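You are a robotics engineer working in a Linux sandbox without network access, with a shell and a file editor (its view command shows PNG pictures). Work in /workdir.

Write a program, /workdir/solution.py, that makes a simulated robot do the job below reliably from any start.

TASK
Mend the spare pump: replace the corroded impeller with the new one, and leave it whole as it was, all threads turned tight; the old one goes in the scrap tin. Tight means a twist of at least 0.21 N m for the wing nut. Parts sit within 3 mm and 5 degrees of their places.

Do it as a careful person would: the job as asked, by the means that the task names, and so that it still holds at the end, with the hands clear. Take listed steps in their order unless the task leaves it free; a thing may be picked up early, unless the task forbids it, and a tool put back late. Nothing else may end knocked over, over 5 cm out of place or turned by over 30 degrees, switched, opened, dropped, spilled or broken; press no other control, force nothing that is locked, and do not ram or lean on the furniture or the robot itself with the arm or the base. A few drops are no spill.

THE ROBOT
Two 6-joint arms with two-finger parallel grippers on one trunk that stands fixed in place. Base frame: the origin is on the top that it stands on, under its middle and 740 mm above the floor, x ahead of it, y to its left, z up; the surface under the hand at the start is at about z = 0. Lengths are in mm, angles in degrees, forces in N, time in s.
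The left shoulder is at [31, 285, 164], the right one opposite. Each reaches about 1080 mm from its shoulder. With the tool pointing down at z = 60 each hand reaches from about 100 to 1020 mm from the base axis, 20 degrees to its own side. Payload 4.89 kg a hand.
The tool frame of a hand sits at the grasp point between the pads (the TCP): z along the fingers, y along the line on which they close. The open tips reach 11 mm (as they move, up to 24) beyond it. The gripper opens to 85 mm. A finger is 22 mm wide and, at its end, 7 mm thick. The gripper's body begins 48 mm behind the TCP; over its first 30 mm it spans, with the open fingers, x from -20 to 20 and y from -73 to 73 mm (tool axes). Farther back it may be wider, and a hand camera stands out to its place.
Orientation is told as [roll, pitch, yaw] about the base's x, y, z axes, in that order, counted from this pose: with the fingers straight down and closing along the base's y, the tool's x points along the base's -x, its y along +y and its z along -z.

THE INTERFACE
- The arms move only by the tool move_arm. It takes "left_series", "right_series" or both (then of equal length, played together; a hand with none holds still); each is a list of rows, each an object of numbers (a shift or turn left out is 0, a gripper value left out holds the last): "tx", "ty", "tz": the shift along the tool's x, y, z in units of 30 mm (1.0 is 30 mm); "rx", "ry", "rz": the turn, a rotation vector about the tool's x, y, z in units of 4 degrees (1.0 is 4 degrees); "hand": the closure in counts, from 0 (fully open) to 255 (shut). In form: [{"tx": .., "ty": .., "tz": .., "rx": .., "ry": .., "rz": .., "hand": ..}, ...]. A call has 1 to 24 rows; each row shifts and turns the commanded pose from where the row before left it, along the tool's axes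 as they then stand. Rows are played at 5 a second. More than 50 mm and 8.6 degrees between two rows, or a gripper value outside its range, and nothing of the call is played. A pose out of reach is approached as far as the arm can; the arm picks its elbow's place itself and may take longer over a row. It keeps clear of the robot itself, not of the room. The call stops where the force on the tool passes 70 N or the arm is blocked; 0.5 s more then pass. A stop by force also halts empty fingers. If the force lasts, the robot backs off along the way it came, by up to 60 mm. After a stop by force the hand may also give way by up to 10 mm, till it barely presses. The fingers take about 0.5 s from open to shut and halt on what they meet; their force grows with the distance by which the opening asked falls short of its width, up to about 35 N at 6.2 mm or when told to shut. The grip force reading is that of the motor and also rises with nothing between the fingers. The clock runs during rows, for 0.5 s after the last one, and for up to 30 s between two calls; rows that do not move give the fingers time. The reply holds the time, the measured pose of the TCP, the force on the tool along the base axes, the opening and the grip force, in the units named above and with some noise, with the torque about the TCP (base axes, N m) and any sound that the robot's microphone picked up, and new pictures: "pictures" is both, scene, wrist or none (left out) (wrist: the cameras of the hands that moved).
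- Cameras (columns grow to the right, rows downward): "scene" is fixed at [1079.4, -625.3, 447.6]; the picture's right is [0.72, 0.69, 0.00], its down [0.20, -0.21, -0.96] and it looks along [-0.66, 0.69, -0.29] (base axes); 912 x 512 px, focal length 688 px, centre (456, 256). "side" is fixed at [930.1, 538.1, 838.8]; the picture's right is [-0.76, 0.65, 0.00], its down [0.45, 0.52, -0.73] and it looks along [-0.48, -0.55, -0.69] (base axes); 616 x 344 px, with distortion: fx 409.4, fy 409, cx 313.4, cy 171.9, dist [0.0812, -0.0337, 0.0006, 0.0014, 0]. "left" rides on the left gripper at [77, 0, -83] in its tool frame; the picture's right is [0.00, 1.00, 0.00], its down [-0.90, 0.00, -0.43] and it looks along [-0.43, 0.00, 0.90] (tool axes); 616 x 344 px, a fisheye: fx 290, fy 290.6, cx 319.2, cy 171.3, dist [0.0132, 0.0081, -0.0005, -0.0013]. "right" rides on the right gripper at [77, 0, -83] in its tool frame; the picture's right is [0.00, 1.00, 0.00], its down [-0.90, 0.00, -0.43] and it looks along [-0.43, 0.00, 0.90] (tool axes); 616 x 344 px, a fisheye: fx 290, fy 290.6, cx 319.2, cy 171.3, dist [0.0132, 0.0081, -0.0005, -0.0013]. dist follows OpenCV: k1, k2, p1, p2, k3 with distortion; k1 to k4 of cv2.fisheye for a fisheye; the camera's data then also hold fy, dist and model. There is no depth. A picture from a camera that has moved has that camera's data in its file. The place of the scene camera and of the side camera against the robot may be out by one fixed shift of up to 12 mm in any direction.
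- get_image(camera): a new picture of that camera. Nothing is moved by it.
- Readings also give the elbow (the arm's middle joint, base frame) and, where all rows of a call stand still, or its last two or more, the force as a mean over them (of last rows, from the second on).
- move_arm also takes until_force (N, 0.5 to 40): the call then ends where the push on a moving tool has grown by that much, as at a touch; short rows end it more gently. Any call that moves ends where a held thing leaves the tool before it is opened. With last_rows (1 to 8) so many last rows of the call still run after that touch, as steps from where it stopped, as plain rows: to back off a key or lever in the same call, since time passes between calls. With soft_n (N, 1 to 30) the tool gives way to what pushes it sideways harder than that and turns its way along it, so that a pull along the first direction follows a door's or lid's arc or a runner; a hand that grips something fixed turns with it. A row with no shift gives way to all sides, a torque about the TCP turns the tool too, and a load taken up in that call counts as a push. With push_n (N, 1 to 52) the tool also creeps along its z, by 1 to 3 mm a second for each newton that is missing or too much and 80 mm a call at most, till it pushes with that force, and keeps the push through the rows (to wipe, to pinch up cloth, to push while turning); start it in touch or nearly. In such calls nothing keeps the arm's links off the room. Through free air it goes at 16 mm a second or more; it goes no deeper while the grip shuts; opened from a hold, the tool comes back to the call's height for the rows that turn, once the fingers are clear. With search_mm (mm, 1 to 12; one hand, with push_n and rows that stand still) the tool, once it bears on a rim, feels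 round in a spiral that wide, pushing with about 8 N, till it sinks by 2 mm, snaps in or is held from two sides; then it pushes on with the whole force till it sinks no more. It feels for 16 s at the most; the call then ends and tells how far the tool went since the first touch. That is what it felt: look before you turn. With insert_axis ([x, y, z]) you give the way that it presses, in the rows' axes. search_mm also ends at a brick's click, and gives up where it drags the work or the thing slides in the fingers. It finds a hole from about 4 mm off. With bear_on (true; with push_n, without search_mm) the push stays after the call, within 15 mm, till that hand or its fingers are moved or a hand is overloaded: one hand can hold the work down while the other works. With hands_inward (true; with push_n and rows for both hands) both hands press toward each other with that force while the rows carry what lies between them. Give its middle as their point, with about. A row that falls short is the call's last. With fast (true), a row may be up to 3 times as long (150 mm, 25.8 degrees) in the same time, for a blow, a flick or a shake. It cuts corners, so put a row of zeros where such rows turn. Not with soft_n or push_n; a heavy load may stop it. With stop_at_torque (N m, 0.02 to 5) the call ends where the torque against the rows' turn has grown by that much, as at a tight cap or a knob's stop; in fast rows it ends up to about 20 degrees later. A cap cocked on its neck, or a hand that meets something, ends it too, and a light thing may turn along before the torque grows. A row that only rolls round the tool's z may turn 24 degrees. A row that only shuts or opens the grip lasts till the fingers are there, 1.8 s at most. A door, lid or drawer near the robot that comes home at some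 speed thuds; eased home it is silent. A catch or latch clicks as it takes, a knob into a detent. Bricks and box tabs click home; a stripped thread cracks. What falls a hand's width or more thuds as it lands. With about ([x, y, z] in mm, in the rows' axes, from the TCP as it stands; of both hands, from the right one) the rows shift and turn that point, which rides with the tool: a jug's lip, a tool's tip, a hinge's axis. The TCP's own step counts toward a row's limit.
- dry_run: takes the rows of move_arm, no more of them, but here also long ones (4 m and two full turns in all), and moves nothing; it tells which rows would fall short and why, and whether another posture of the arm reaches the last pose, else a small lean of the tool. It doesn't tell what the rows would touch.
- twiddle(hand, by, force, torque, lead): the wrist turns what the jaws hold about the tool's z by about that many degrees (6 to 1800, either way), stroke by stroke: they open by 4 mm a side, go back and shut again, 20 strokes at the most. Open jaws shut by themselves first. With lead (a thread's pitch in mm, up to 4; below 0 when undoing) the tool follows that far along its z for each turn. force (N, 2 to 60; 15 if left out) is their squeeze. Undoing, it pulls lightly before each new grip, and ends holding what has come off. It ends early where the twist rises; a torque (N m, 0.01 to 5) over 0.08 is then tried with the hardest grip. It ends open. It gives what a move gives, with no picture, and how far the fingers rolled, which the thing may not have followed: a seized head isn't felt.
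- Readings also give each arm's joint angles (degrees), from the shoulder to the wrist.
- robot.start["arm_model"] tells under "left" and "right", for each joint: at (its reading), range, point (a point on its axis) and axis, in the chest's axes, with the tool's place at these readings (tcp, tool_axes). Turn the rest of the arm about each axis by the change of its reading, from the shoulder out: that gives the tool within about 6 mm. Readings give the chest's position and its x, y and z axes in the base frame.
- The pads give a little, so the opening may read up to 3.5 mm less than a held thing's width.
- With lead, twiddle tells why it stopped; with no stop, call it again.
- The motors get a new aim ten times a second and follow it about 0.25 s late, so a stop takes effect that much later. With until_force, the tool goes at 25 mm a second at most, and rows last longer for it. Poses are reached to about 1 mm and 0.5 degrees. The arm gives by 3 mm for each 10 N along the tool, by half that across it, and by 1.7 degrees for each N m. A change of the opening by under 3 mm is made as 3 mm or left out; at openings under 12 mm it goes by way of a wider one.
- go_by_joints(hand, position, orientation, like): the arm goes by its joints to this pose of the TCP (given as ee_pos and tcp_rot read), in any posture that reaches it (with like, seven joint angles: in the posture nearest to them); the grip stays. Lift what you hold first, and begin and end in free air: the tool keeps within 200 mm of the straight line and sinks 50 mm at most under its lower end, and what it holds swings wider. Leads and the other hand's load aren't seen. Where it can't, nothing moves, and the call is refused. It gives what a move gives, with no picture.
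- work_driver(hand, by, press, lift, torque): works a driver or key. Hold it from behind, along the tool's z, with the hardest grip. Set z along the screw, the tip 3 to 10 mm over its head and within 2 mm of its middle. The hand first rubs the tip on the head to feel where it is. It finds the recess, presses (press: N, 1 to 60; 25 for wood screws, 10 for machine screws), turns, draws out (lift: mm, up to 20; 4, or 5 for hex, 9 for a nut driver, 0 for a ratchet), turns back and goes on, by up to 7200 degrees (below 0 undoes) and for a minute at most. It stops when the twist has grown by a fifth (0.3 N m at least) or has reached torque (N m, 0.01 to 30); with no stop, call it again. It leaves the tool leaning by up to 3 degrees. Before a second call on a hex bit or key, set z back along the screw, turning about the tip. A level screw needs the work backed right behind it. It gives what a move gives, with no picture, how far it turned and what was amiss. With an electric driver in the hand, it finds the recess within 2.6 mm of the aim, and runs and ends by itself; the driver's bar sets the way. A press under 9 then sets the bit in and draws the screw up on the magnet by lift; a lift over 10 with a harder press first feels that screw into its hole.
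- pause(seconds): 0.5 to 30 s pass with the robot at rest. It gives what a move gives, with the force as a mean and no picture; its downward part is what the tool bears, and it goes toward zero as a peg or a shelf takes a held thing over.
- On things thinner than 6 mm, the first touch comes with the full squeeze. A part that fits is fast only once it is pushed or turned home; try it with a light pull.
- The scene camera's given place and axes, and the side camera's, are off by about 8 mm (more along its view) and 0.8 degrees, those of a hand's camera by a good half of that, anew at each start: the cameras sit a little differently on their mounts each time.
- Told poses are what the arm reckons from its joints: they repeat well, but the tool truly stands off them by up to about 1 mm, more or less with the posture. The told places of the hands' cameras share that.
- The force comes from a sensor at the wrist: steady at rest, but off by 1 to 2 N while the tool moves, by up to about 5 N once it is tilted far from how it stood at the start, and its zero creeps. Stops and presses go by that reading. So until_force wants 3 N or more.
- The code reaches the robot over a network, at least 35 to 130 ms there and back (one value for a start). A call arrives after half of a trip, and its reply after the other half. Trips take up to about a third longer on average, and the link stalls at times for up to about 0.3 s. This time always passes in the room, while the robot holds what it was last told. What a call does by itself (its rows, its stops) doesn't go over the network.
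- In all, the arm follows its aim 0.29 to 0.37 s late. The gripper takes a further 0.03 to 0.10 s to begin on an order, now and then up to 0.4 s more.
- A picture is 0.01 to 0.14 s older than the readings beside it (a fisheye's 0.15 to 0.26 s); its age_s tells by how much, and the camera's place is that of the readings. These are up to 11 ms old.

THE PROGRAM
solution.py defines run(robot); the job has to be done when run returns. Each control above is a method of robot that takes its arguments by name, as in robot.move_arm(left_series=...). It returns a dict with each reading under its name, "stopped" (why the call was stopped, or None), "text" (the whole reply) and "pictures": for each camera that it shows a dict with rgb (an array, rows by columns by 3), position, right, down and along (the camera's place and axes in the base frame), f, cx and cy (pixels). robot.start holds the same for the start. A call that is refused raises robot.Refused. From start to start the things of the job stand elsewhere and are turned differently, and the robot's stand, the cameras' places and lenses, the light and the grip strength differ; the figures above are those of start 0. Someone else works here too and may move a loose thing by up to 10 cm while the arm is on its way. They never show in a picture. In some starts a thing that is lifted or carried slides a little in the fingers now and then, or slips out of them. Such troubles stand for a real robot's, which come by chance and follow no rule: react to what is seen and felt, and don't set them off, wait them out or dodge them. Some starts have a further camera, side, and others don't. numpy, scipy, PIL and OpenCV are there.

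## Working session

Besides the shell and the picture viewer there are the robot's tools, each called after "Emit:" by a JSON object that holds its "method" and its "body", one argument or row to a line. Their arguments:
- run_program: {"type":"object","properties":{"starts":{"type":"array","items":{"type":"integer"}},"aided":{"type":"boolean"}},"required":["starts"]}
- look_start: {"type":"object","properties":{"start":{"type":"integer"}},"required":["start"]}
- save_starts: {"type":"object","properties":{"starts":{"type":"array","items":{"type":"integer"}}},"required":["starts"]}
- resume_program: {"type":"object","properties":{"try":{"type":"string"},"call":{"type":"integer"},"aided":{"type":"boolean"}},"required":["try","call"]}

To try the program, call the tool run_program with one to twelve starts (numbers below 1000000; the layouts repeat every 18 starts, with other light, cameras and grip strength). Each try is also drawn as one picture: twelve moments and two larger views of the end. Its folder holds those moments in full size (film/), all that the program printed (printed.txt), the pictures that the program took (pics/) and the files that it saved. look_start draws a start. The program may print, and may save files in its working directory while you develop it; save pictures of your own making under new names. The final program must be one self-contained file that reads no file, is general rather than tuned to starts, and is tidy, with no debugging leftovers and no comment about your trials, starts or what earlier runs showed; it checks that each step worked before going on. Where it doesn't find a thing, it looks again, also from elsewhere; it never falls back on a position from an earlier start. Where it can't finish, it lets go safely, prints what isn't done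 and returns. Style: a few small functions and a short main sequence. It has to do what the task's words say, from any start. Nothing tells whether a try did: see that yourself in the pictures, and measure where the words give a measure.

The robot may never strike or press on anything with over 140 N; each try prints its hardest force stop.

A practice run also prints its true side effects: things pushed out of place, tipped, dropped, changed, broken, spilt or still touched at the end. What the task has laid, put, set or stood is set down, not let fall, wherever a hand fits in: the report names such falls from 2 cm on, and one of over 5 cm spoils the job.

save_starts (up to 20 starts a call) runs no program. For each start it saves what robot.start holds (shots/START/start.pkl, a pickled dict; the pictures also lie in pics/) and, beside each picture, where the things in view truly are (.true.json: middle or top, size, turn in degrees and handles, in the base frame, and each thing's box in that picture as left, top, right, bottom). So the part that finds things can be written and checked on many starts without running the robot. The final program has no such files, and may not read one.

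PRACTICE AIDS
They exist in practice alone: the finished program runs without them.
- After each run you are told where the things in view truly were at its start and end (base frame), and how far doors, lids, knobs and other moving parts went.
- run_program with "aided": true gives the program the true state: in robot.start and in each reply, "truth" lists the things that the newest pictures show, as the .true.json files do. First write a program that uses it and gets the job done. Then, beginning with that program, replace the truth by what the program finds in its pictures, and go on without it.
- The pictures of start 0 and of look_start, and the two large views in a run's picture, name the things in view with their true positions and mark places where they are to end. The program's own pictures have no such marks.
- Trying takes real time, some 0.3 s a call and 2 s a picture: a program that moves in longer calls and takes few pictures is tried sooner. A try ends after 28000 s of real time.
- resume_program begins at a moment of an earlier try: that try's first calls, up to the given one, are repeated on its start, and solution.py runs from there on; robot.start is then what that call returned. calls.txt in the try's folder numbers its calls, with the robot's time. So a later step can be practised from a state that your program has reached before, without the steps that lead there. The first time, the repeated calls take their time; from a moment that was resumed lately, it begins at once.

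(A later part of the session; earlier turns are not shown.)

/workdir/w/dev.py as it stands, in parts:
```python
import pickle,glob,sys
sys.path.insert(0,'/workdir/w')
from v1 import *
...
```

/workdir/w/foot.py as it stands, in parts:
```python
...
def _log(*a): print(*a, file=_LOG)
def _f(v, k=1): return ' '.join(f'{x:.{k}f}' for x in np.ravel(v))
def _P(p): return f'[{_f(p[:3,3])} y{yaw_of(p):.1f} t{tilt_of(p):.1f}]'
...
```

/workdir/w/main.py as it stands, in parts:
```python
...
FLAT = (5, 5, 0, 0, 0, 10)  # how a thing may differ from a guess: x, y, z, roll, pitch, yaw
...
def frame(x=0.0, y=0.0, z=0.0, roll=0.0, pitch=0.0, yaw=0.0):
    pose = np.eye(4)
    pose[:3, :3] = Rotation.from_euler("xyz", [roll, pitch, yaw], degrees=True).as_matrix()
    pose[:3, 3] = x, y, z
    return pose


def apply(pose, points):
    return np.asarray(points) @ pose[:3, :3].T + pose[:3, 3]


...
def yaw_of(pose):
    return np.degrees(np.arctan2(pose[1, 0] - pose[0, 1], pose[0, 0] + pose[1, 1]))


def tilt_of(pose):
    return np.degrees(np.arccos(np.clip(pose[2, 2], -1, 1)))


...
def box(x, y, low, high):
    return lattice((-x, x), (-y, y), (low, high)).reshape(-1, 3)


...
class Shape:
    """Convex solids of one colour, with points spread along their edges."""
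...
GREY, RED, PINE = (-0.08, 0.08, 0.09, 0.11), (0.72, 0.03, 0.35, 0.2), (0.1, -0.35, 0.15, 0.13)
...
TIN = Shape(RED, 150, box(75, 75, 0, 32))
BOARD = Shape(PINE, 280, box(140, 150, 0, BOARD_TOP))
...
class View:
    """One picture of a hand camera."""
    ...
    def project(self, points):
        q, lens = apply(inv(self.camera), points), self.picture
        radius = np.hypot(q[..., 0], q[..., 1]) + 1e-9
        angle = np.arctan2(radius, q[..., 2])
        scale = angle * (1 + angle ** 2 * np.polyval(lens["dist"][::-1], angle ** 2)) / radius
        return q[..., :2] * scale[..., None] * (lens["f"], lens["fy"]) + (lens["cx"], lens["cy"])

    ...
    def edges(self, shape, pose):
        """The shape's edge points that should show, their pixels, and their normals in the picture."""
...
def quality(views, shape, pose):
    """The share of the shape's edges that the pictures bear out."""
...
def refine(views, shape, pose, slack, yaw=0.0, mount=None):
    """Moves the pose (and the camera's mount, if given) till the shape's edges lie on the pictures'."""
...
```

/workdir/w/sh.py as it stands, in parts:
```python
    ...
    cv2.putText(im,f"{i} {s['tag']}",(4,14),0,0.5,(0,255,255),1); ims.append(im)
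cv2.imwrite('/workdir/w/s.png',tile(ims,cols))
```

View /workdir/runs/016_start0/film.png

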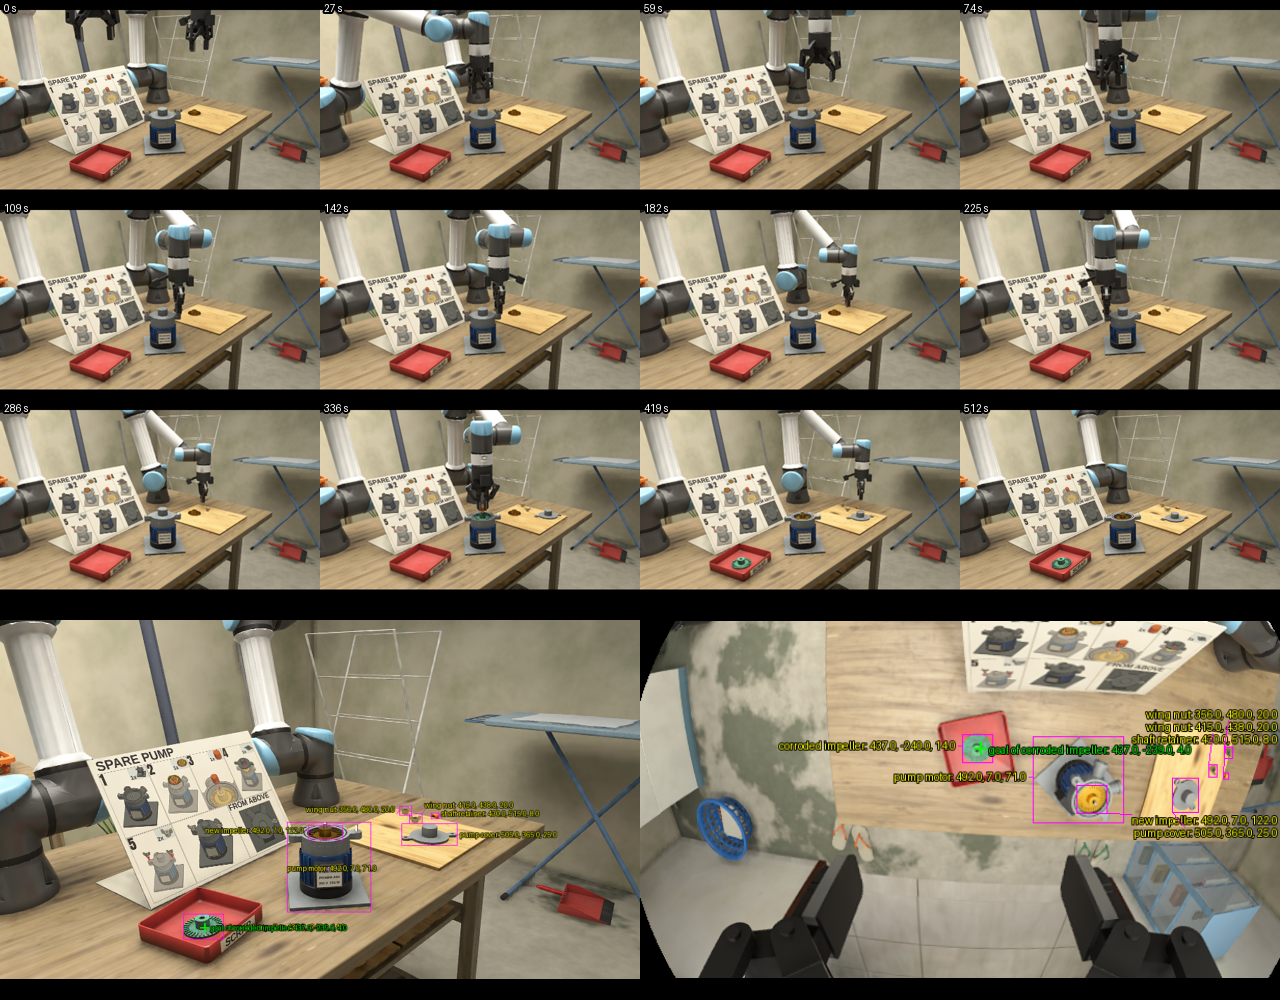

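```bash
cd /workdir && cat w/vis0.py | head -40; cat > w/d.py <<'EOF'
import sys, pickle, numpy as np, cv2
sys.path.insert(0, '/workdir/w')
import main as M
from main import *
def load(run):
    S = pickle.load(open(f'/workdir/runs/{run}/views.pkl', 'rb'))
    V = []
    for i, s in enumerate(S):
        V.append(Lazy(s, i))
    return V
class Lazy:
    def __init__(s, d, no): s.d, s.no, s._v = d, no, None
    def __getattr__(s, k):
        if s._v is None: s._v = View(s.d['pic'], s.d['hand'], s.d['width'], s.d['mount'])
        return getattr(s._v, k)
def tru(v, name):
    return [t for t in v.d['truth'] or [] if t['name'] == name]
def overlay(v, items=(), scale=1):
    im = cv2.resize(v.d['pic']['rgb'], None, fx=scale, fy=scale, interpolation=cv2.INTER_CUBIC)[..., ::-1].copy()
    for (shape, pose), col in zip(items, [(0,255,0),(255,0,255),(255,255,0),(0,255,255),(255,0,0)]*5):
        for p in v.edges(shape, pose)[1]:
            cv2.circle(im, tuple(int(round(c)) for c in (p + .5) * scale - .5), 1 if scale > 1 else 0, col, -1)
    cv2.putText(im, str(v.no), (4, 16), 0, 0.6, (0, 0, 255), 2)
    return im
def sheet(ims, cols, out='/workdir/w/s.png'):
    h, w = max(i.shape[0] for i in ims), max(i.shape[1] for i in ims)
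    ims = [np.pad(i if i.ndim == 3 else np.dstack([i] * 3), ((0, h - i.shape[0]), (0, w - i.shape[1]), (0, 0))) for i in ims]
    ims += [np.zeros_like(ims[0])] * (-len(ims) % cols)
    cv2.imwrite(out, np.vstack([np.hstack(ims[i:i + cols]) for i in range(0, len(ims), cols)]))
def zoom(v, point, items=(), half=50, scale=3):
    im = overlay(v, items, scale); c = v.project(np.array(point, float)) * scale
    im = cv2.getRectSubPix(im, (2 * half * scale, 2 * half * scale), tuple(map(float, c)))
    cv2.putText(im, str(v.no), (4, 16), 0, 0.6, (0, 0, 255), 2); return im
def f(v, k=1): return ' '.join(f'{x:.{k}f}' for x in np.ravel(v))
def P(p): return f'[{f(p[:3,3])} y{yaw_of(p):.1f} t{tilt_of(p):.1f}]'
EOF
cat > w/t1.py <<'EOF'
from d import *
ims=[]
for run,pose in (('016_start0',frame(461,365,0,yaw=91)),('016_start11',frame(626,248,0,yaw=40))):
    V=load(run)
    for i in (0,7,8,9): ims.append(overlay(V[i],[(BOARD,pose)]))
    print([ (v.no, t['centre'],t['yaw']) for v in V for t in tru(v,'spare pump leaflet')])
    print(quality([V[i] for i in (0,8,9,10,11)],BOARD,pose))
sheet(ims,2)
EOF
cd w && python t1.py
```

```text
import numpy as np, cv2, pickle
def project(pic, P):
    R = np.array([pic['right'], pic['down'], pic['along']], float)
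    q = (np.asarray(P, float) - pic['position']) @ R.T
    r = np.hypot(q[..., 0], q[..., 1]) + 1e-9
    if pic.get('model') == 'fisheye':
        t = np.arctan2(r, q[..., 2]); k = pic['dist']
        s = t * (1 + k[0]*t**2 + k[1]*t**4 + k[2]*t**6 + k[3]*t**8) / r
    else: s = 1 / q[..., 2]
    return np.stack([pic['f'] * q[..., 0] * s + pic['cx'], pic.get('fy', pic['f']) * q[..., 1] * s + pic['cy']], -1)
def crop(s, P, half=45, z=4):
    u, v = project(s['pic'], P)
    im = cv2.getRectSubPix(np.ascontiguousarray(s['pic']['rgb'][:, :, ::-1]), (2*half, 2*half), (float(u), float(v)))
    return cv2.resize(im, None, fx=z, fy=z, interpolation=cv2.INTER_CUBIC)
def tile(ims, cols):
    ims = list(ims)
    while len(ims) % cols: ims.append(np.zeros_like(ims[0]))
    return np.vstack([np.hstack(ims[i:i+cols]) for i in range(0, len(ims), cols)])
[(2, [191.0, -73.0, 133.0], 97.0), (3, [191.0, -73.0, 133.0], 97.0), (4, [191.0, -73.0, 133.0], 97.0), (5, [191.0, -73.0, 133.0], 97.0), (6, [191.0, -73.0, 133.0], 97.0), (7, [191.0, -73.0, 133.0], 97.0), (8, [191.0, -73.0, 133.0], 97.0), (9, [191.0, -73.0, 133.0], 97.0), (10, [191.0, -73.0, 133.0], 97.0), (11, [191.0, -73.0, 133.0], 97.0), (12, [191.0, -73.0, 133.0], 97.0), (13, [191.0, -73.0, 133.0], 97.0), (14, [191.0, -73.0, 133.0], 97.0), (16, [191.0, -73.0, 133.0], 97.0), (17, [191.0, -73.0, 133.0], 97.0), (18, [191.0, -73.0, 133.0], 97.0), (20, [191.0, -73.0, 133.0], 97.0), (21, [191.0, -73.0, 133.0], 97.0), (22, [191.0, -73.0, 133.0], 97.0), (24, [191.0, -73.0, 133.0], 97.0), (25, [191.0, -73.0, 133.0], 97.0), (26, [191.0, -73.0, 133.0], 97.0), (28, [191.0, -73.0, 133.0], 97.0), (29, [191.0, -73.0, 133.0], 97.0), (30, [191.0, -73.0, 133.0], 97.0), (31, [191.0, -73.0, 133.0], 97.0), (32, [191.0, -73.0, 133.0], 97.0), (35, [191.0,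 -73.0, 133.0], 97.0), (36, [191.0, -73.0, 133.0], 97.0), (37, [191.0, -73.0, 133.0], 97.0)]
0.7197872411881222
[(2, [268.0, 314.0, 133.0], 41.0), (3, [268.0, 314.0, 133.0], 41.0), (4, [268.0, 314.0, 133.0], 41.0), (5, [268.0, 314.0, 133.0], 41.0), (6, [268.0, 314.0, 133.0], 41.0), (7, [268.0, 314.0, 133.0], 41.0), (8, [268.0, 314.0, 133.0], 41.0), (9, [268.0, 314.0, 133.0], 41.0), (10, [268.0, 314.0, 133.0], 41.0), (11, [268.0, 314.0, 133.0], 41.0), (12, [268.0, 314.0, 133.0], 41.0), (13, [268.0, 314.0, 133.0], 41.0), (14, [268.0, 314.0, 133.0], 41.0), (15, [277.0, 298.0, 133.0], 45.0), (16, [277.0, 298.0, 133.0], 45.0), (17, [277.0, 298.0, 133.0], 45.0), (18, [277.0, 298.0, 133.0], 45.0), (19, [280.0, 293.0, 133.0], 46.0), (20, [280.0, 293.0, 133.0], 46.0), (21, [280.0, 293.0, 133.0], 46.0), (22, [280.0, 293.0, 133.0], 46.0), (23, [280.0, 293.0, 133.0], 46.0), (24, [280.0, 293.0, 133.0], 46.0), (25, [280.0, 293.0, 133.0], 46.0), (26, [280.0, 293.0, 133.0], 46.0), (28, [304.0, 278.0, 133.0], 51.0), (29, [304.0, 278.0, 133.0], 51.0), (30, [304.0, 278.0, 133.0], 51.0), (31, [304.0, 278.0, 133.0], 51.0)]
0.6195005267071567
```

View /workdir/w/s.png

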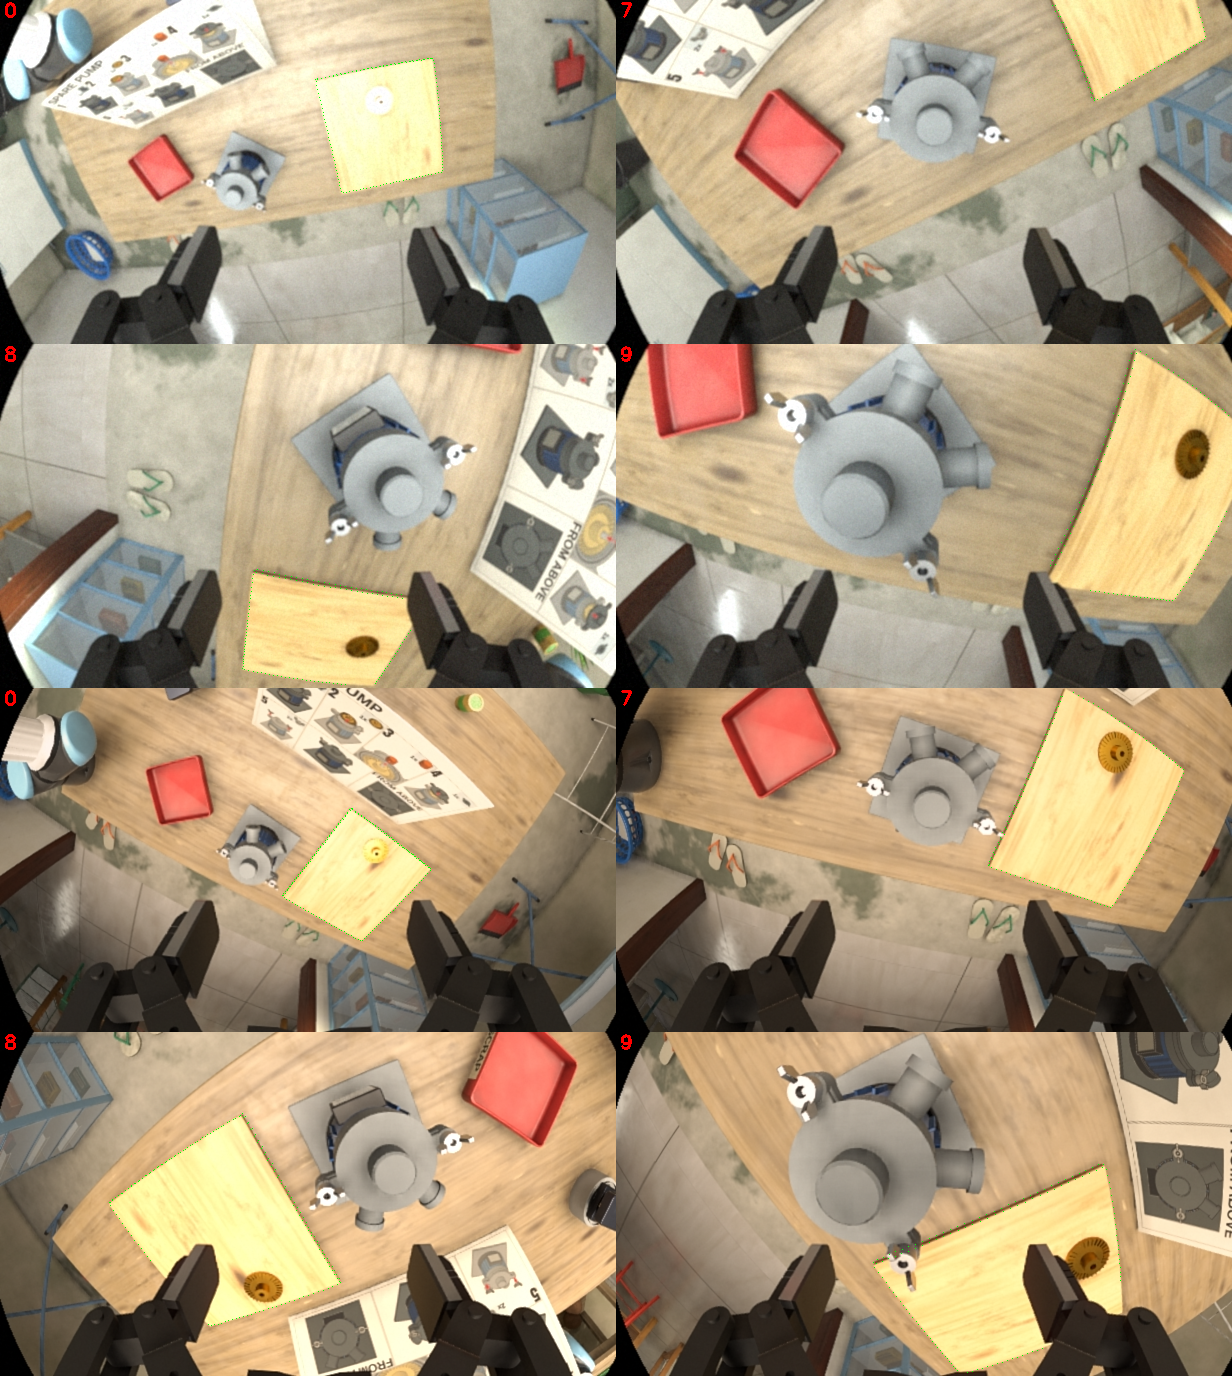

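```bash
cd /workdir && ls shots; ls shots/11 shots/11/pics; python - <<'EOF'
import json,glob,numpy as np
for s in range(18):
    T={}
    for fn in glob.glob(f'shots/{s}/**/*.true.json',recursive=True):
        d=json.load(open(fn))
        for t in (d if isinstance(d,list) else d.get('things',d)):
            T.setdefault(t['name'],t)
    g=lambda n: (lambda t: f"{t['centre'][0]:.0f},{t['centre'][1]:.0f} y{t['yaw']:.0f}" if t else '-')(T.get(n))
    print(s,'| pump',g('pump motor'),'| board',g('pump board'),'| new',g('new impeller'),'| tin',g('scrap tin'),'| leaf',g('spare pump leaflet'),T.get('spare pump leaflet',{}).get('size'))
EOF
python - <<'EOF'
import pickle
s=pickle.load(open('/workdir/shots/11/start.pkl','rb'))
for k,v in s['arm_model']['left'].items(): print(k,v)
print(s['left_joint angles'],s['left_ee_pos'])
EOF
```

```text
0
1
10
1001
1002
11
12
13
14
15
16
17
18
19
2
29
3
35
4
5
6
7
8
9
shots/11:
pics
start.pkl

shots/11/pics:
000_left.json
000_left.png
000_left.true.json
000_right.json
000_right.png
000_right.true.json
000_scene.json
000_scene.png
000_scene.true.json
000_side.json
000_side.png
000_side.true.json
0 | pump 492,8 y50 | board 461,365 y91 | new 387,359 y80 | tin 437,-239 y106 | leaf - None
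1 | pump 412,15 y123 | board 503,343 y90 | new 554,224 y-8 | tin 497,-213 y101 | leaf 181,115 y92 [420.0, 193.0, 265.0]
2 | pump 546,64 y117 | board 537,371 y89 | new 552,355 y87 | tin 544,-163 y93 | leaf - None
3 | pump 483,-62 y45 | board 554,270 y90 | new 449,285 y149 | tin 558,-276 y75 | leaf 223,-25 y99 [420.0, 193.0, 265.0]
4 | pump 511,-32 y57 | board 522,269 y83 | new 509,189 y40 | tin 564,-277 y108 | leaf - None
5 | pump 415,23 y79 | board 464,320 y94 | new 411,276 y137 | tin 484,-213 y83 | leaf - None
6 | pump 558,-17 y109 | board 532,319 y96 | new 554,229 y-75 | tin 483,-210 y86 | leaf 210,-92 y85 [420.0, 193.0, 265.0]
7 | pump 481,-18 y81 | board - | new 406,312 y-159 | tin 459,-238 y76 | leaf 207,-5 y86 [420.0, 193.0, 265.0]
8 | pump 503,-26 y70 | board 540,305 y85 | new 573,179 y-64 | tin 564,-235 y95 | leaf 214,-81 y79 [420.0, 193.0, 265.0]
9 | pump 467,-22 y129 | board 522,258 y88 | new 424,207 y12 | tin 505,-282 y108 | leaf 227,14 y92 [420.0, 193.0, 265.0]
10 | pump 522,-44 y115 | board 577,233 y97 | new 419,296 y-118 | tin 555,-245 y87 | leaf 269,-10 y94 [420.0, 193.0, 265.0]
11 | pump 455,34 y39 | board 626,248 y40 | new 544,311 y18 | tin - | leaf 268,314 y41 [420.0, 193.0, 265.0]
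12 | pump 526,-95 y81 | board 528,199 y101 | new 493,320 y108 | tin 485,-326 y84 | leaf - None
13 | pump 526,-82 y77 | board - | new 566,185 y109 | tin 610,-326 y110 | leaf 268,23 y79 [420.0, 193.0, 265.0]
14 | pump 549,-7 y142 | board 522,292 y93 | new 538,214 y-150 | tin 490,-240 y54 | leaf - None
15 | pump 586,-40 y128 | board 524,293 y81 | new 549,277 y-7 | tin 500,-289 y71 | leaf 214,87 y97 [420.0, 193.0, 265.0]
16 | pump 457,-47 y83 | board 529,241 y99 | new 583,181 y-117 | tin 463,-250 y55 | leaf 207,35 y93 [420.0, 193.0, 265.0]
17 | pump 424,37 y103 | board - | new 123,150 y-57 | tin 581,-169 y169 | leaf 163,-219 y134 [420.0, 193.0, 265.0]
at [14.36, -8.99, 0.0, 93.3, 84.25, 90.01, 14.38]
range [[-170.0, 170.0], [-95.0, 112.0], [0.0, 0.0], [2.0, 164.0], [-66.0, 273.0], [-170.0, 170.0], [-175.0, 175.0]]
point [[60.0, 420.0, 0.0], [25.8, 286.3, 0.0], [25.8, 286.3, 0.0], [-6.1, 429.7, 419.8], [371.8, 332.9, 458.7], [340.3, 209.9, 458.7], [437.1, 185.1, 358.6]]
axis [[0.0, 0.0, -1.0], [0.2481, 0.9687, 0.0], [0.0, 0.0, 0.0], [0.2481, 0.9687, 0.0], [-0.2481, -0.9687, 0.0], [0.9687, -0.2481, -0.001], [0.0009, -0.0003, 1.0]]
slides [False, False, False, False, False, False, False]
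tcp [436.9, 185.2, 216.6]
tool_axes [[-1.0, -0.0003, 0.0009], [-0.0003, 1.0, 0.0003], [-0.0009, 0.0003, -1.0]]
[14.4, -9.0, 0.0, 93.3, 84.2, 90.0, 14.4] [437.0, 185.2, 380.5]
```

View /workdir/runs/016_start11/film.png

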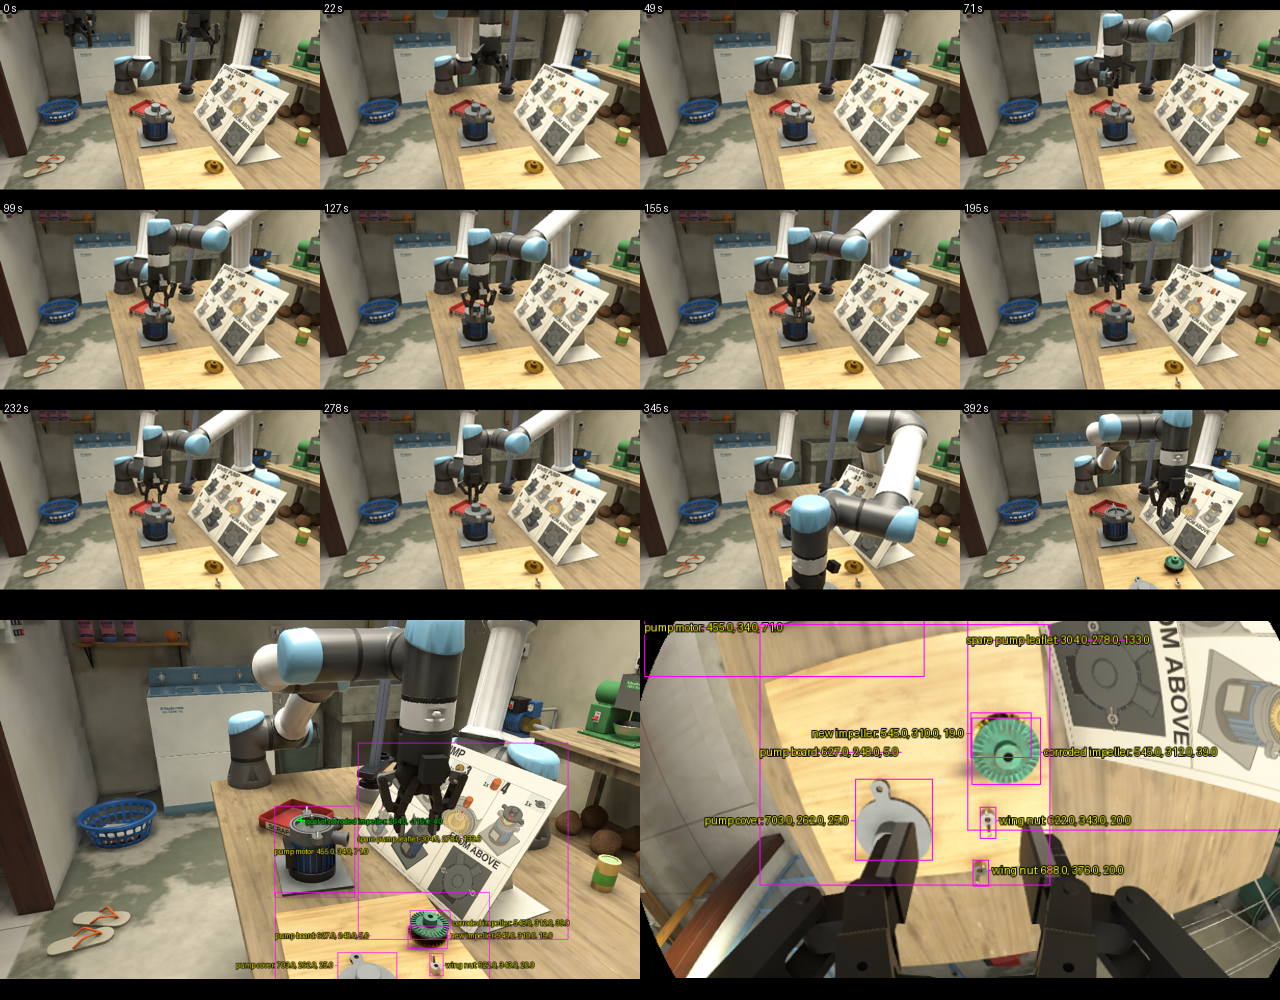

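```bash
cd /workdir/w && cat > t1.py <<'EOF'
from d import *
ims=[]
for run,pose,i in (('016_start0',frame(437,-239,0,yaw=106),31),('016_start11',frame(264,-116,0,yaw=82),31),('016_start11',frame(264,-116,0,yaw=82),2),('016_start0',frame(437,-239,0,yaw=106),7)):
    V=load(run)
    ims.append(zoom(V[i],pose[:3,3],[(TIN,pose)],half=110,scale=3))
V=load('016_start0')
print([(v.no,t['centre']) for v in V for t in tru(v,'pump cover')][20:])
print(tru(V[31],'scrap tin'))
sheet(ims,2)
EOF
python t1.py; grep -v "^#.* [lr] [0-9]* p" ../runs/016_start3/log.txt | cut -c1-200 | sed -n '34,200p' | grep -v LOOK
```

```text
[(20, [493.0, 7.0, 138.0]), (21, [493.0, 7.0, 138.0]), (22, [493.0, 7.0, 138.0]), (23, [534.0, 444.0, 25.0]), (24, [534.0, 444.0, 25.0]), (25, [534.0, 444.0, 25.0]), (26, [534.0, 444.0, 25.0]), (27, [534.0, 444.0, 25.0]), (28, [534.0, 444.0, 25.0]), (29, [534.0, 444.0, 25.0]), (30, [534.0, 444.0, 25.0]), (31, [534.0, 444.0, 25.0]), (32, [534.0, 444.0, 25.0]), (33, [534.0, 444.0, 25.0]), (34, [534.0, 444.0, 25.0]), (35, [534.0, 444.0, 25.0]), (36, [534.0, 444.0, 25.0]), (37, [534.0, 444.0, 25.0]), (38, [505.0, 365.0, 25.0]), (39, [505.0, 365.0, 25.0]), (40, [505.0, 365.0, 25.0]), (41, [505.0, 365.0, 25.0]), (42, [505.0, 365.0, 25.0]), (43, [505.0, 365.0, 25.0]), (44, [505.0, 365.0, 25.0]), (45, [505.0, 365.0, 25.0]), (46, [505.0, 365.0, 25.0]), (47, [505.0, 365.0, 25.0]), (48, [505.0, 365.0, 25.0]), (49, [505.0, 365.0, 25.0]), (50, [505.0, 365.0, 25.0]), (51, [505.0, 365.0, 25.0]), (52, [505.0, 365.0, 25.0]), (53, [505.0, 365.0, 25.0]), (54, [505.0, 365.0, 25.0]), (55, [505.0, 365.0, 25.0]), (56, [505.0, 365.0, 25.0]), (57, [505.0, 365.0, 25.0])]
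[{'name': 'scrap tin', 'centre': [437.0, -239.0, 16.0], 'size': [150.0, 150.0, 32.0], 'yaw': 106.0, 'tilt': 0, 'foot_top_z': [0.0, 32.0]}]
   match PUMP_WHOLE [12] q 0.62 [482.4 -62.5 0.0 y44.6 t0.0] 0.9s
   match NUT [13] q 0.50 [524.9 -20.0 128.0 y44.0 t0.0] 0.6s
   match NUT [14] q 0.45 [526.0 -19.8 128.0 y44.1 t0.0] 0.1s
>> move left wing nut
>> lay left wing nut
>> lower left
   match NUT [15] q 0.49 [631.5 165.6 9.0 y46.4 t0.0] 0.5s
>> unscrew left wing nut
   match PUMP_COVERED [16] q 0.60 [482.4 -61.7 0.0 y44.9 t0.0] 0.5s
   match NUT [17] q 0.48 [439.4 -103.7 128.0 y45.2 t0.0] 0.6s
   match NUT [18] q 0.46 [440.0 -103.9 128.0 y45.9 t0.0] 0.1s
>> move left wing nut
>> lay left wing nut
>> lower left
   match NUT [19] q 0.53 [618.3 235.0 9.0 y45.5 t0.0] 0.2s
   match PUMP_COVERED [20] q 0.66 [482.0 -62.0 0.0 y44.7 t0.0] 0.5s
>> move left cover
>> pick left cover
   match COVER [21] q 0.64 [482.2 -61.7 122.0 y44.7 t0.0] 0.3s
   match COVER [22] q 0.63 [482.1 -62.1 122.0 y44.6 t0.0] 0.1s
   held [-0.1 0.0 -36.4 y89.9 t0.2]
>> lay left cover
>> lower left
   match COVER [23] q 0.73 [517.0 180.3 9.0 y44.8 t0.0] 0.5s
   match PUMP_OPEN [24] q 0.70 [482.3 -61.9 0.0 y44.7 t0.0] 0.5s
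>> move left shaft retainer
>> pick left shaft retainer
   match RETAINER [25] q 0.66 [482.3 -62.1 132.0 y49.5 t0.0] 0.2s
   match RETAINER [26] q 0.67 [482.2 -62.1 132.0 y49.2 t0.0] 0.1s
   held [0.0 0.0 -26.1 y89.6 t0.1]
>> lay left shaft retainer
>> lower left
   match RETAINER [27] q 0.65 [561.1 285.1 9.0 y31.9 t0.0] 0.2s
   match PUMP_OPEN [28] q 0.75 [483.1 -61.9 0.0 y44.8 t0.0] 0.5s
>> move right corroded impeller
>> pick right corroded impeller
   match OLD_IMPELLER [29] q 0.69 [483.2 -61.6 112.0 y39.2 t0.0] 0.4s
   match OLD_IMPELLER [30] q 0.58 [483.4 -61.7 112.0 y40.1 t0.0] 0.1s
   held [0.4 -0.0 -31.7 y16.0 t0.2]
>> scrap right corroded impeller
   match TIN [31] q 0.61 [558.3 -275.8 0.0 y-104.7 t0.0] 0.2s
>> lower right
   match OLD_IMPELLER [32] q 0.76 [558.6 -276.0 4.0 y14.0 t0.1] 0.5s
>> move left new impeller
>> pick left new impeller
   match NEW_IMPELLER [33] q 0.72 [448.1 284.9 9.0 y147.8 t0.0] 0.5s
   match NEW_IMPELLER [34] q 0.69 [448.1 284.6 9.0 y151.3 t0.0] 0.1s
   held [0.0 0.0 -32.1 y153.3 t0.1]
>> seat left new impeller
>> has_slid left new impeller
   match NEW_IMPELLER [35] q 0.55 [482.5 -62.0 165.4 y116.1 t0.2] 0.2s
   match PUMP_OPEN [36] q 0.67 [482.2 -61.9 0.0 y44.7 t0.0] 0.2s
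>> confirm left new impeller
   match NEW_IMPELLER [37] q 0.52 [482.1 -62.0 112.0 y95.3 t0.0] 0.2s
>> move left shaft retainer
>> pick left shaft retainer
   match RETAINER [38] q 0.68 [560.9 285.1 9.0 y39.6 t0.0] 0.3s
   match RETAINER [39] q 0.66 [561.2 285.3 9.0 y38.4 t0.0] 0.1s
   held [0.1 0.0 -25.4 y43.9 t0.1]
>> press_on left shaft retainer
>> has_slid left shaft retainer
   match RETAINER [40] q 0.35 [481.9 -61.7 165.7 y4.4 t0.1] 0.1s
   match PUMP_OPEN [41] q 0.68 [482.1 -61.8 0.0 y44.7 t0.0] 0.1s
>> confirm left shaft retainer
   match RETAINER [42] q 0.60 [482.0 -61.7 132.0 y29.7 t0.0] 0.2s
>> move left cover
>> pick left cover
   match COVER [43] q 0.75 [517.0 180.3 9.0 y44.8 t0.0] 0.2s
   match COVER [44] q 0.76 [517.2 180.4 9.0 y44.8 t0.0] 0.1s
   held [0.4 -0.1 -36.1 y89.9 t0.2]
>> seat left cover
>> has_slid left cover
   match COVER [45] q 0.67 [480.7 -62.1 164.6 y44.8 t0.0] 0.1s
   match PUMP_OPEN [46] q 0.69 [482.1 -61.9 0.0 y44.8 t0.0] 0.1s
>> confirm left cover
   match COVER [47] q 0.63 [482.4 -62.1 122.0 y44.7 t0.0] 0.2s
>> move left wing nut
>> pick left wing nut
   match NUT [48] q 0.43 [631.5 166.2 9.0 y46.6 t0.0] 0.6s
   match NUT [49] q 0.47 [631.6 165.9 9.0 y47.2 t0.0] 0.2s
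   held [-0.0 0.0 -27.3 y0.1 t0.0]
>> screw_on left wing nut
>> has_slid left wing nut
   match NUT [50] q 0.43 [524.3 -19.3 165.9 y59.5 t0.3] 0.2s
   match PUMP_COVERED [51] q 0.71 [482.3 -61.9 0.0 y44.8 t0.0] 0.1s
>> confirm left wing nut
   match NUT [52] q 0.48 [524.8 -19.5 128.0 y19.1 t0.0] 0.2s
>> move left wing nut
>> pick left wing nut
   match NUT [53] q 0.11 [627.5 253.5 9.0 y-33.1 t0.0] 0.6s
>> hunt left wing nut
   match PUMP_COVERED [54, 55, 56, 57] q 0.48 [482.5 -63.3 0.0 y45.6 t0.0] 1.9s
   match NUT [54, 55, 56, 57] q 0.51 [609.0 165.2 7.9 y38.3 t0.9] 0.8s
   match NUT [54, 55, 56, 57] q 0.21 [487.2 276.5 -3.7 y18.8 t25.3] 1.0s
   match NUT [54, 55, 56, 57] q 0.26 [489.2 143.5 153.4 y-93.5 t54.9] 0.7s
   match NUT [54, 55, 56, 57] q 0.21 [694.6 132.2 12.9 y-155.3 t129.3] 0.9s
   match NUT [54, 55, 56, 57] q 0.24 [510.5 124.1 164.5 y-40.0 t113.6] 0.7s
   match NUT [54, 55, 56, 57] q 0.28 [479.6 131.9 161.7 y149.6 t143.6] 0.6s
   match NUT [54, 55, 56, 57] q 0.18 [544.6 324.1 0.1 y72.6 t72.4] 0.8s
   match NUT [54, 55, 56, 57] q 0.18 [490.6 237.3 78.7 y155.8 t69.7] 0.8s
   match NUT [58] q 0.45 [609.5 165.5 7.9 y39.0 t0.9] 0.1s
   held [-0.1 -0.0 -26.1 y-0.1 t0.2]
>> screw_on left wing nut
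>> has_slid left wing nut
   match NUT [59] q 0.34 [440.7 -106.0 164.5 y42.8 t0.2] 0.2s
   match PUMP_COVERED [60] q 0.47 [482.6 -61.2 0.0 y45.3 t0.0] 0.2s
>> confirm left wing nut
   match NUT [61] q 0.47 [439.1 -103.5 128.0 y8.4 t0.0] 0.2s
```

View /workdir/w/s.png

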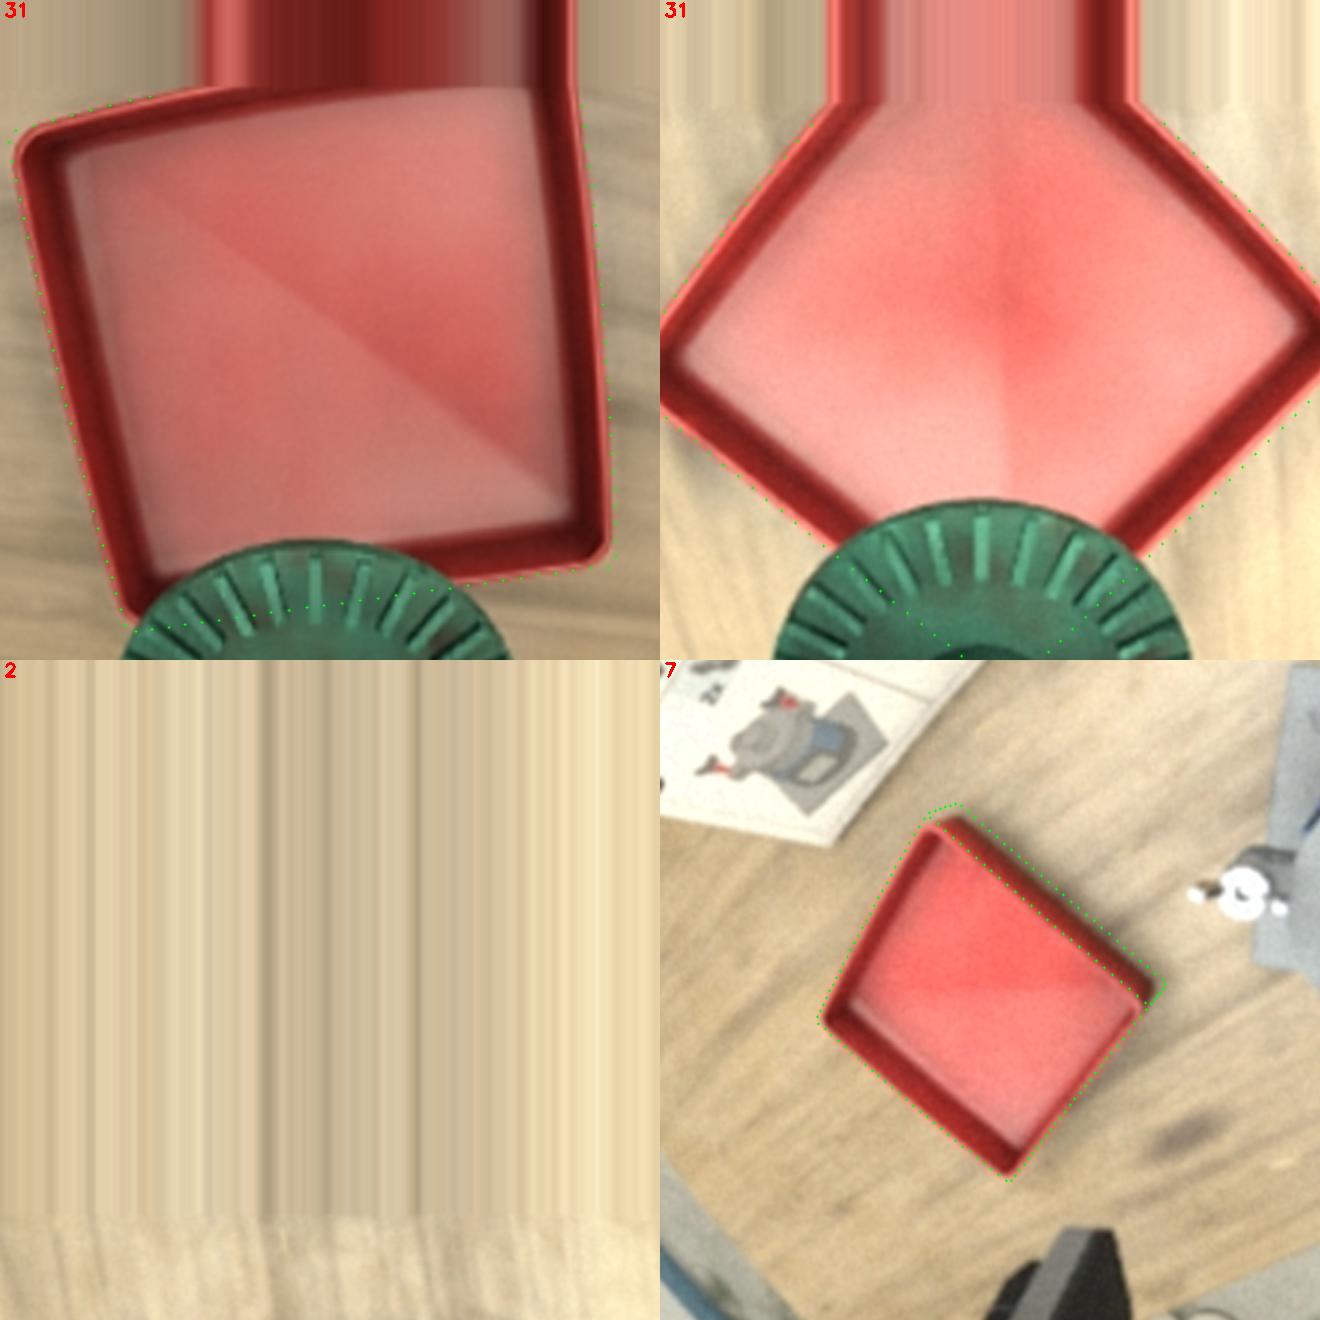

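```bash
cd /workdir/w && cat > t1.py <<'EOF'
from d import *
sets=[]
for run,pose,ids in (('016_start0',frame(437,-239,0,yaw=106),(31,3,6,9,32)),('016_start11',frame(264,-116,0,yaw=82),(31,7,8,3)),('016_start3',frame(558,-276,0,yaw=75),(31,32,6,9))):
    V=load(run); sets.append(([V[i] for i in ids],pose))
def tin(o,t,h,fl,ln=70):
    return Shape(RED,150,box(o-t,o-t,0,fl),*[apply(frame(yaw=y)@frame(o-t/2),box(t/2,o,0,h)) for y in range(0,360,90)])
for args in [(75,3,32,4),(74,3,32,4),(74,2,32,4),(74,4,32,4),(73.5,3,32,4),(73,3,32,4),(74,3,31,4),(74,3,30,4),(74.5,3,31,4),(75,4,30,4),(74,3,32,2)]:
    S=tin(*args); q=[]
    for vs,pose in sets:
        p=refine(vs,S,pose,FLAT); q.append(quality(vs,S,p))
        p=refine(vs[:1],S,pose,FLAT); q.append(quality(vs[:1],S,p))
    print(args,f(q,2),len(S.points))
EOF
python t1.py
```

```text
(75, 3, 32, 4) 0.47 0.39 0.43 0.33 0.48 0.43 780
(74, 3, 32, 4) 0.49 0.44 0.45 0.39 0.47 0.43 780
(74, 2, 32, 4) 0.50 0.37 0.46 0.32 0.51 0.42 780
(74, 4, 32, 4) 0.44 0.41 0.43 0.34 0.43 0.38 772
(73.5, 3, 32, 4) 0.48 0.47 0.43 0.40 0.50 0.46 780
(73, 3, 32, 4) 0.46 0.39 0.43 0.35 0.47 0.40 772
(74, 3, 31, 4) 0.49 0.47 0.46 0.38 0.51 0.47 780
(74, 3, 30, 4) 0.45 0.46 0.48 0.39 0.52 0.48 780
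(74.5, 3, 31, 4) 0.46 0.39 0.45 0.34 0.49 0.38 780
(75, 4, 30, 4) 0.40 0.42 0.44 0.29 0.46 0.42 780
(74, 3, 32, 2) 0.47 0.45 0.45 0.37 0.46 0.44 780
```

```bash
cd /workdir/w && cat > t1.py <<'EOF'
from d import *
sets=[]
for run,pose,ids in (('016_start0',frame(437,-239,0,yaw=106),(31,3,6,9,32)),('016_start11',frame(264,-116,0,yaw=82),(31,7,8,3)),('016_start3',frame(558,-276,0,yaw=75),(31,32,6,9))):
    V=load(run); sets.append(([V[i] for i in ids],pose))
def tin(o,i,h,fl):
    wall=[(x,y*x,z) for y in (-1,1) for x,z in ((o,0),(o,h),(i,fl),(i,0))]
    return Shape(RED,150,*[apply(frame(yaw=y),wall) for y in range(0,360,90)])
def tin2(o,i,h,fl,c=8):
    pts=[(x,y) for a,b in ((o,o-c),(o-c,o)) for x in (a,-a) for y in (b,-b)]
    return Shape(RED,150,[(x,y,z) for x,y in pts for z in (0,h)])
for fn,args in [(tin,(74,71,32,4)),(tin,(74,70,32,4)),(tin,(74,72,32,4)),(tin,(73.5,70,32,4)),(tin,(73.5,69,32,4)),(tin,(74,70,31,4)),(tin,(74,71,31,4)),(tin,(73.5,71,31,4)),(tin2,(74,0,32,0,4)),(tin2,(73.5,0,32,0,4)),(tin2,(73,0,32,0,4)),(tin2,(74,0,31,0,4)),(tin2,(74,0,30,0,4)),(tin2,(74,0,31,0,0.01))]:
    S=fn(*args); q=[]
    for vs,pose in sets:
        p=refine(vs,S,pose,FLAT); q.append(quality(vs,S,p))
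        p=refine(vs[:1],S,pose,FLAT); q.append(quality(vs[:1],S,p))
    print(fn.__name__,args,f(q,2),len(S.points))
EOF
python t1.py
```

```text
tin (74, 71, 32, 4) 0.46 0.45 0.41 0.34 0.39 0.41 544
tin (74, 70, 32, 4) 0.46 0.53 0.42 0.41 0.43 0.53 536
tin (74, 72, 32, 4) 0.47 0.43 0.41 0.32 0.45 0.44 544
tin (73.5, 70, 32, 4) 0.49 0.48 0.45 0.45 0.49 0.58 536
tin (73.5, 69, 32, 4) 0.50 0.47 0.43 0.37 0.48 0.42 536
tin (74, 70, 31, 4) 0.49 0.49 0.45 0.43 0.42 0.46 536
tin (74, 71, 31, 4) 0.49 0.46 0.44 0.36 0.45 0.41 544
tin (73.5, 71, 31, 4) 0.51 0.44 0.46 0.36 0.50 0.43 544
tin2 (74, 0, 32, 0, 4) 0.63 0.55 0.55 0.39 0.48 0.50 264
tin2 (73.5, 0, 32, 0, 4) 0.65 0.59 0.59 0.44 0.58 0.60 264
tin2 (73, 0, 32, 0, 4) 0.63 0.48 0.59 0.43 0.58 0.52 264
tin2 (74, 0, 31, 0, 4) 0.66 0.59 0.56 0.42 0.57 0.58 264
tin2 (74, 0, 30, 0, 4) 0.65 0.58 0.60 0.44 0.59 0.60 264
tin2 (74, 0, 31, 0, 0.01) 0.62 0.55 0.53 0.42 0.52 0.55 280
```

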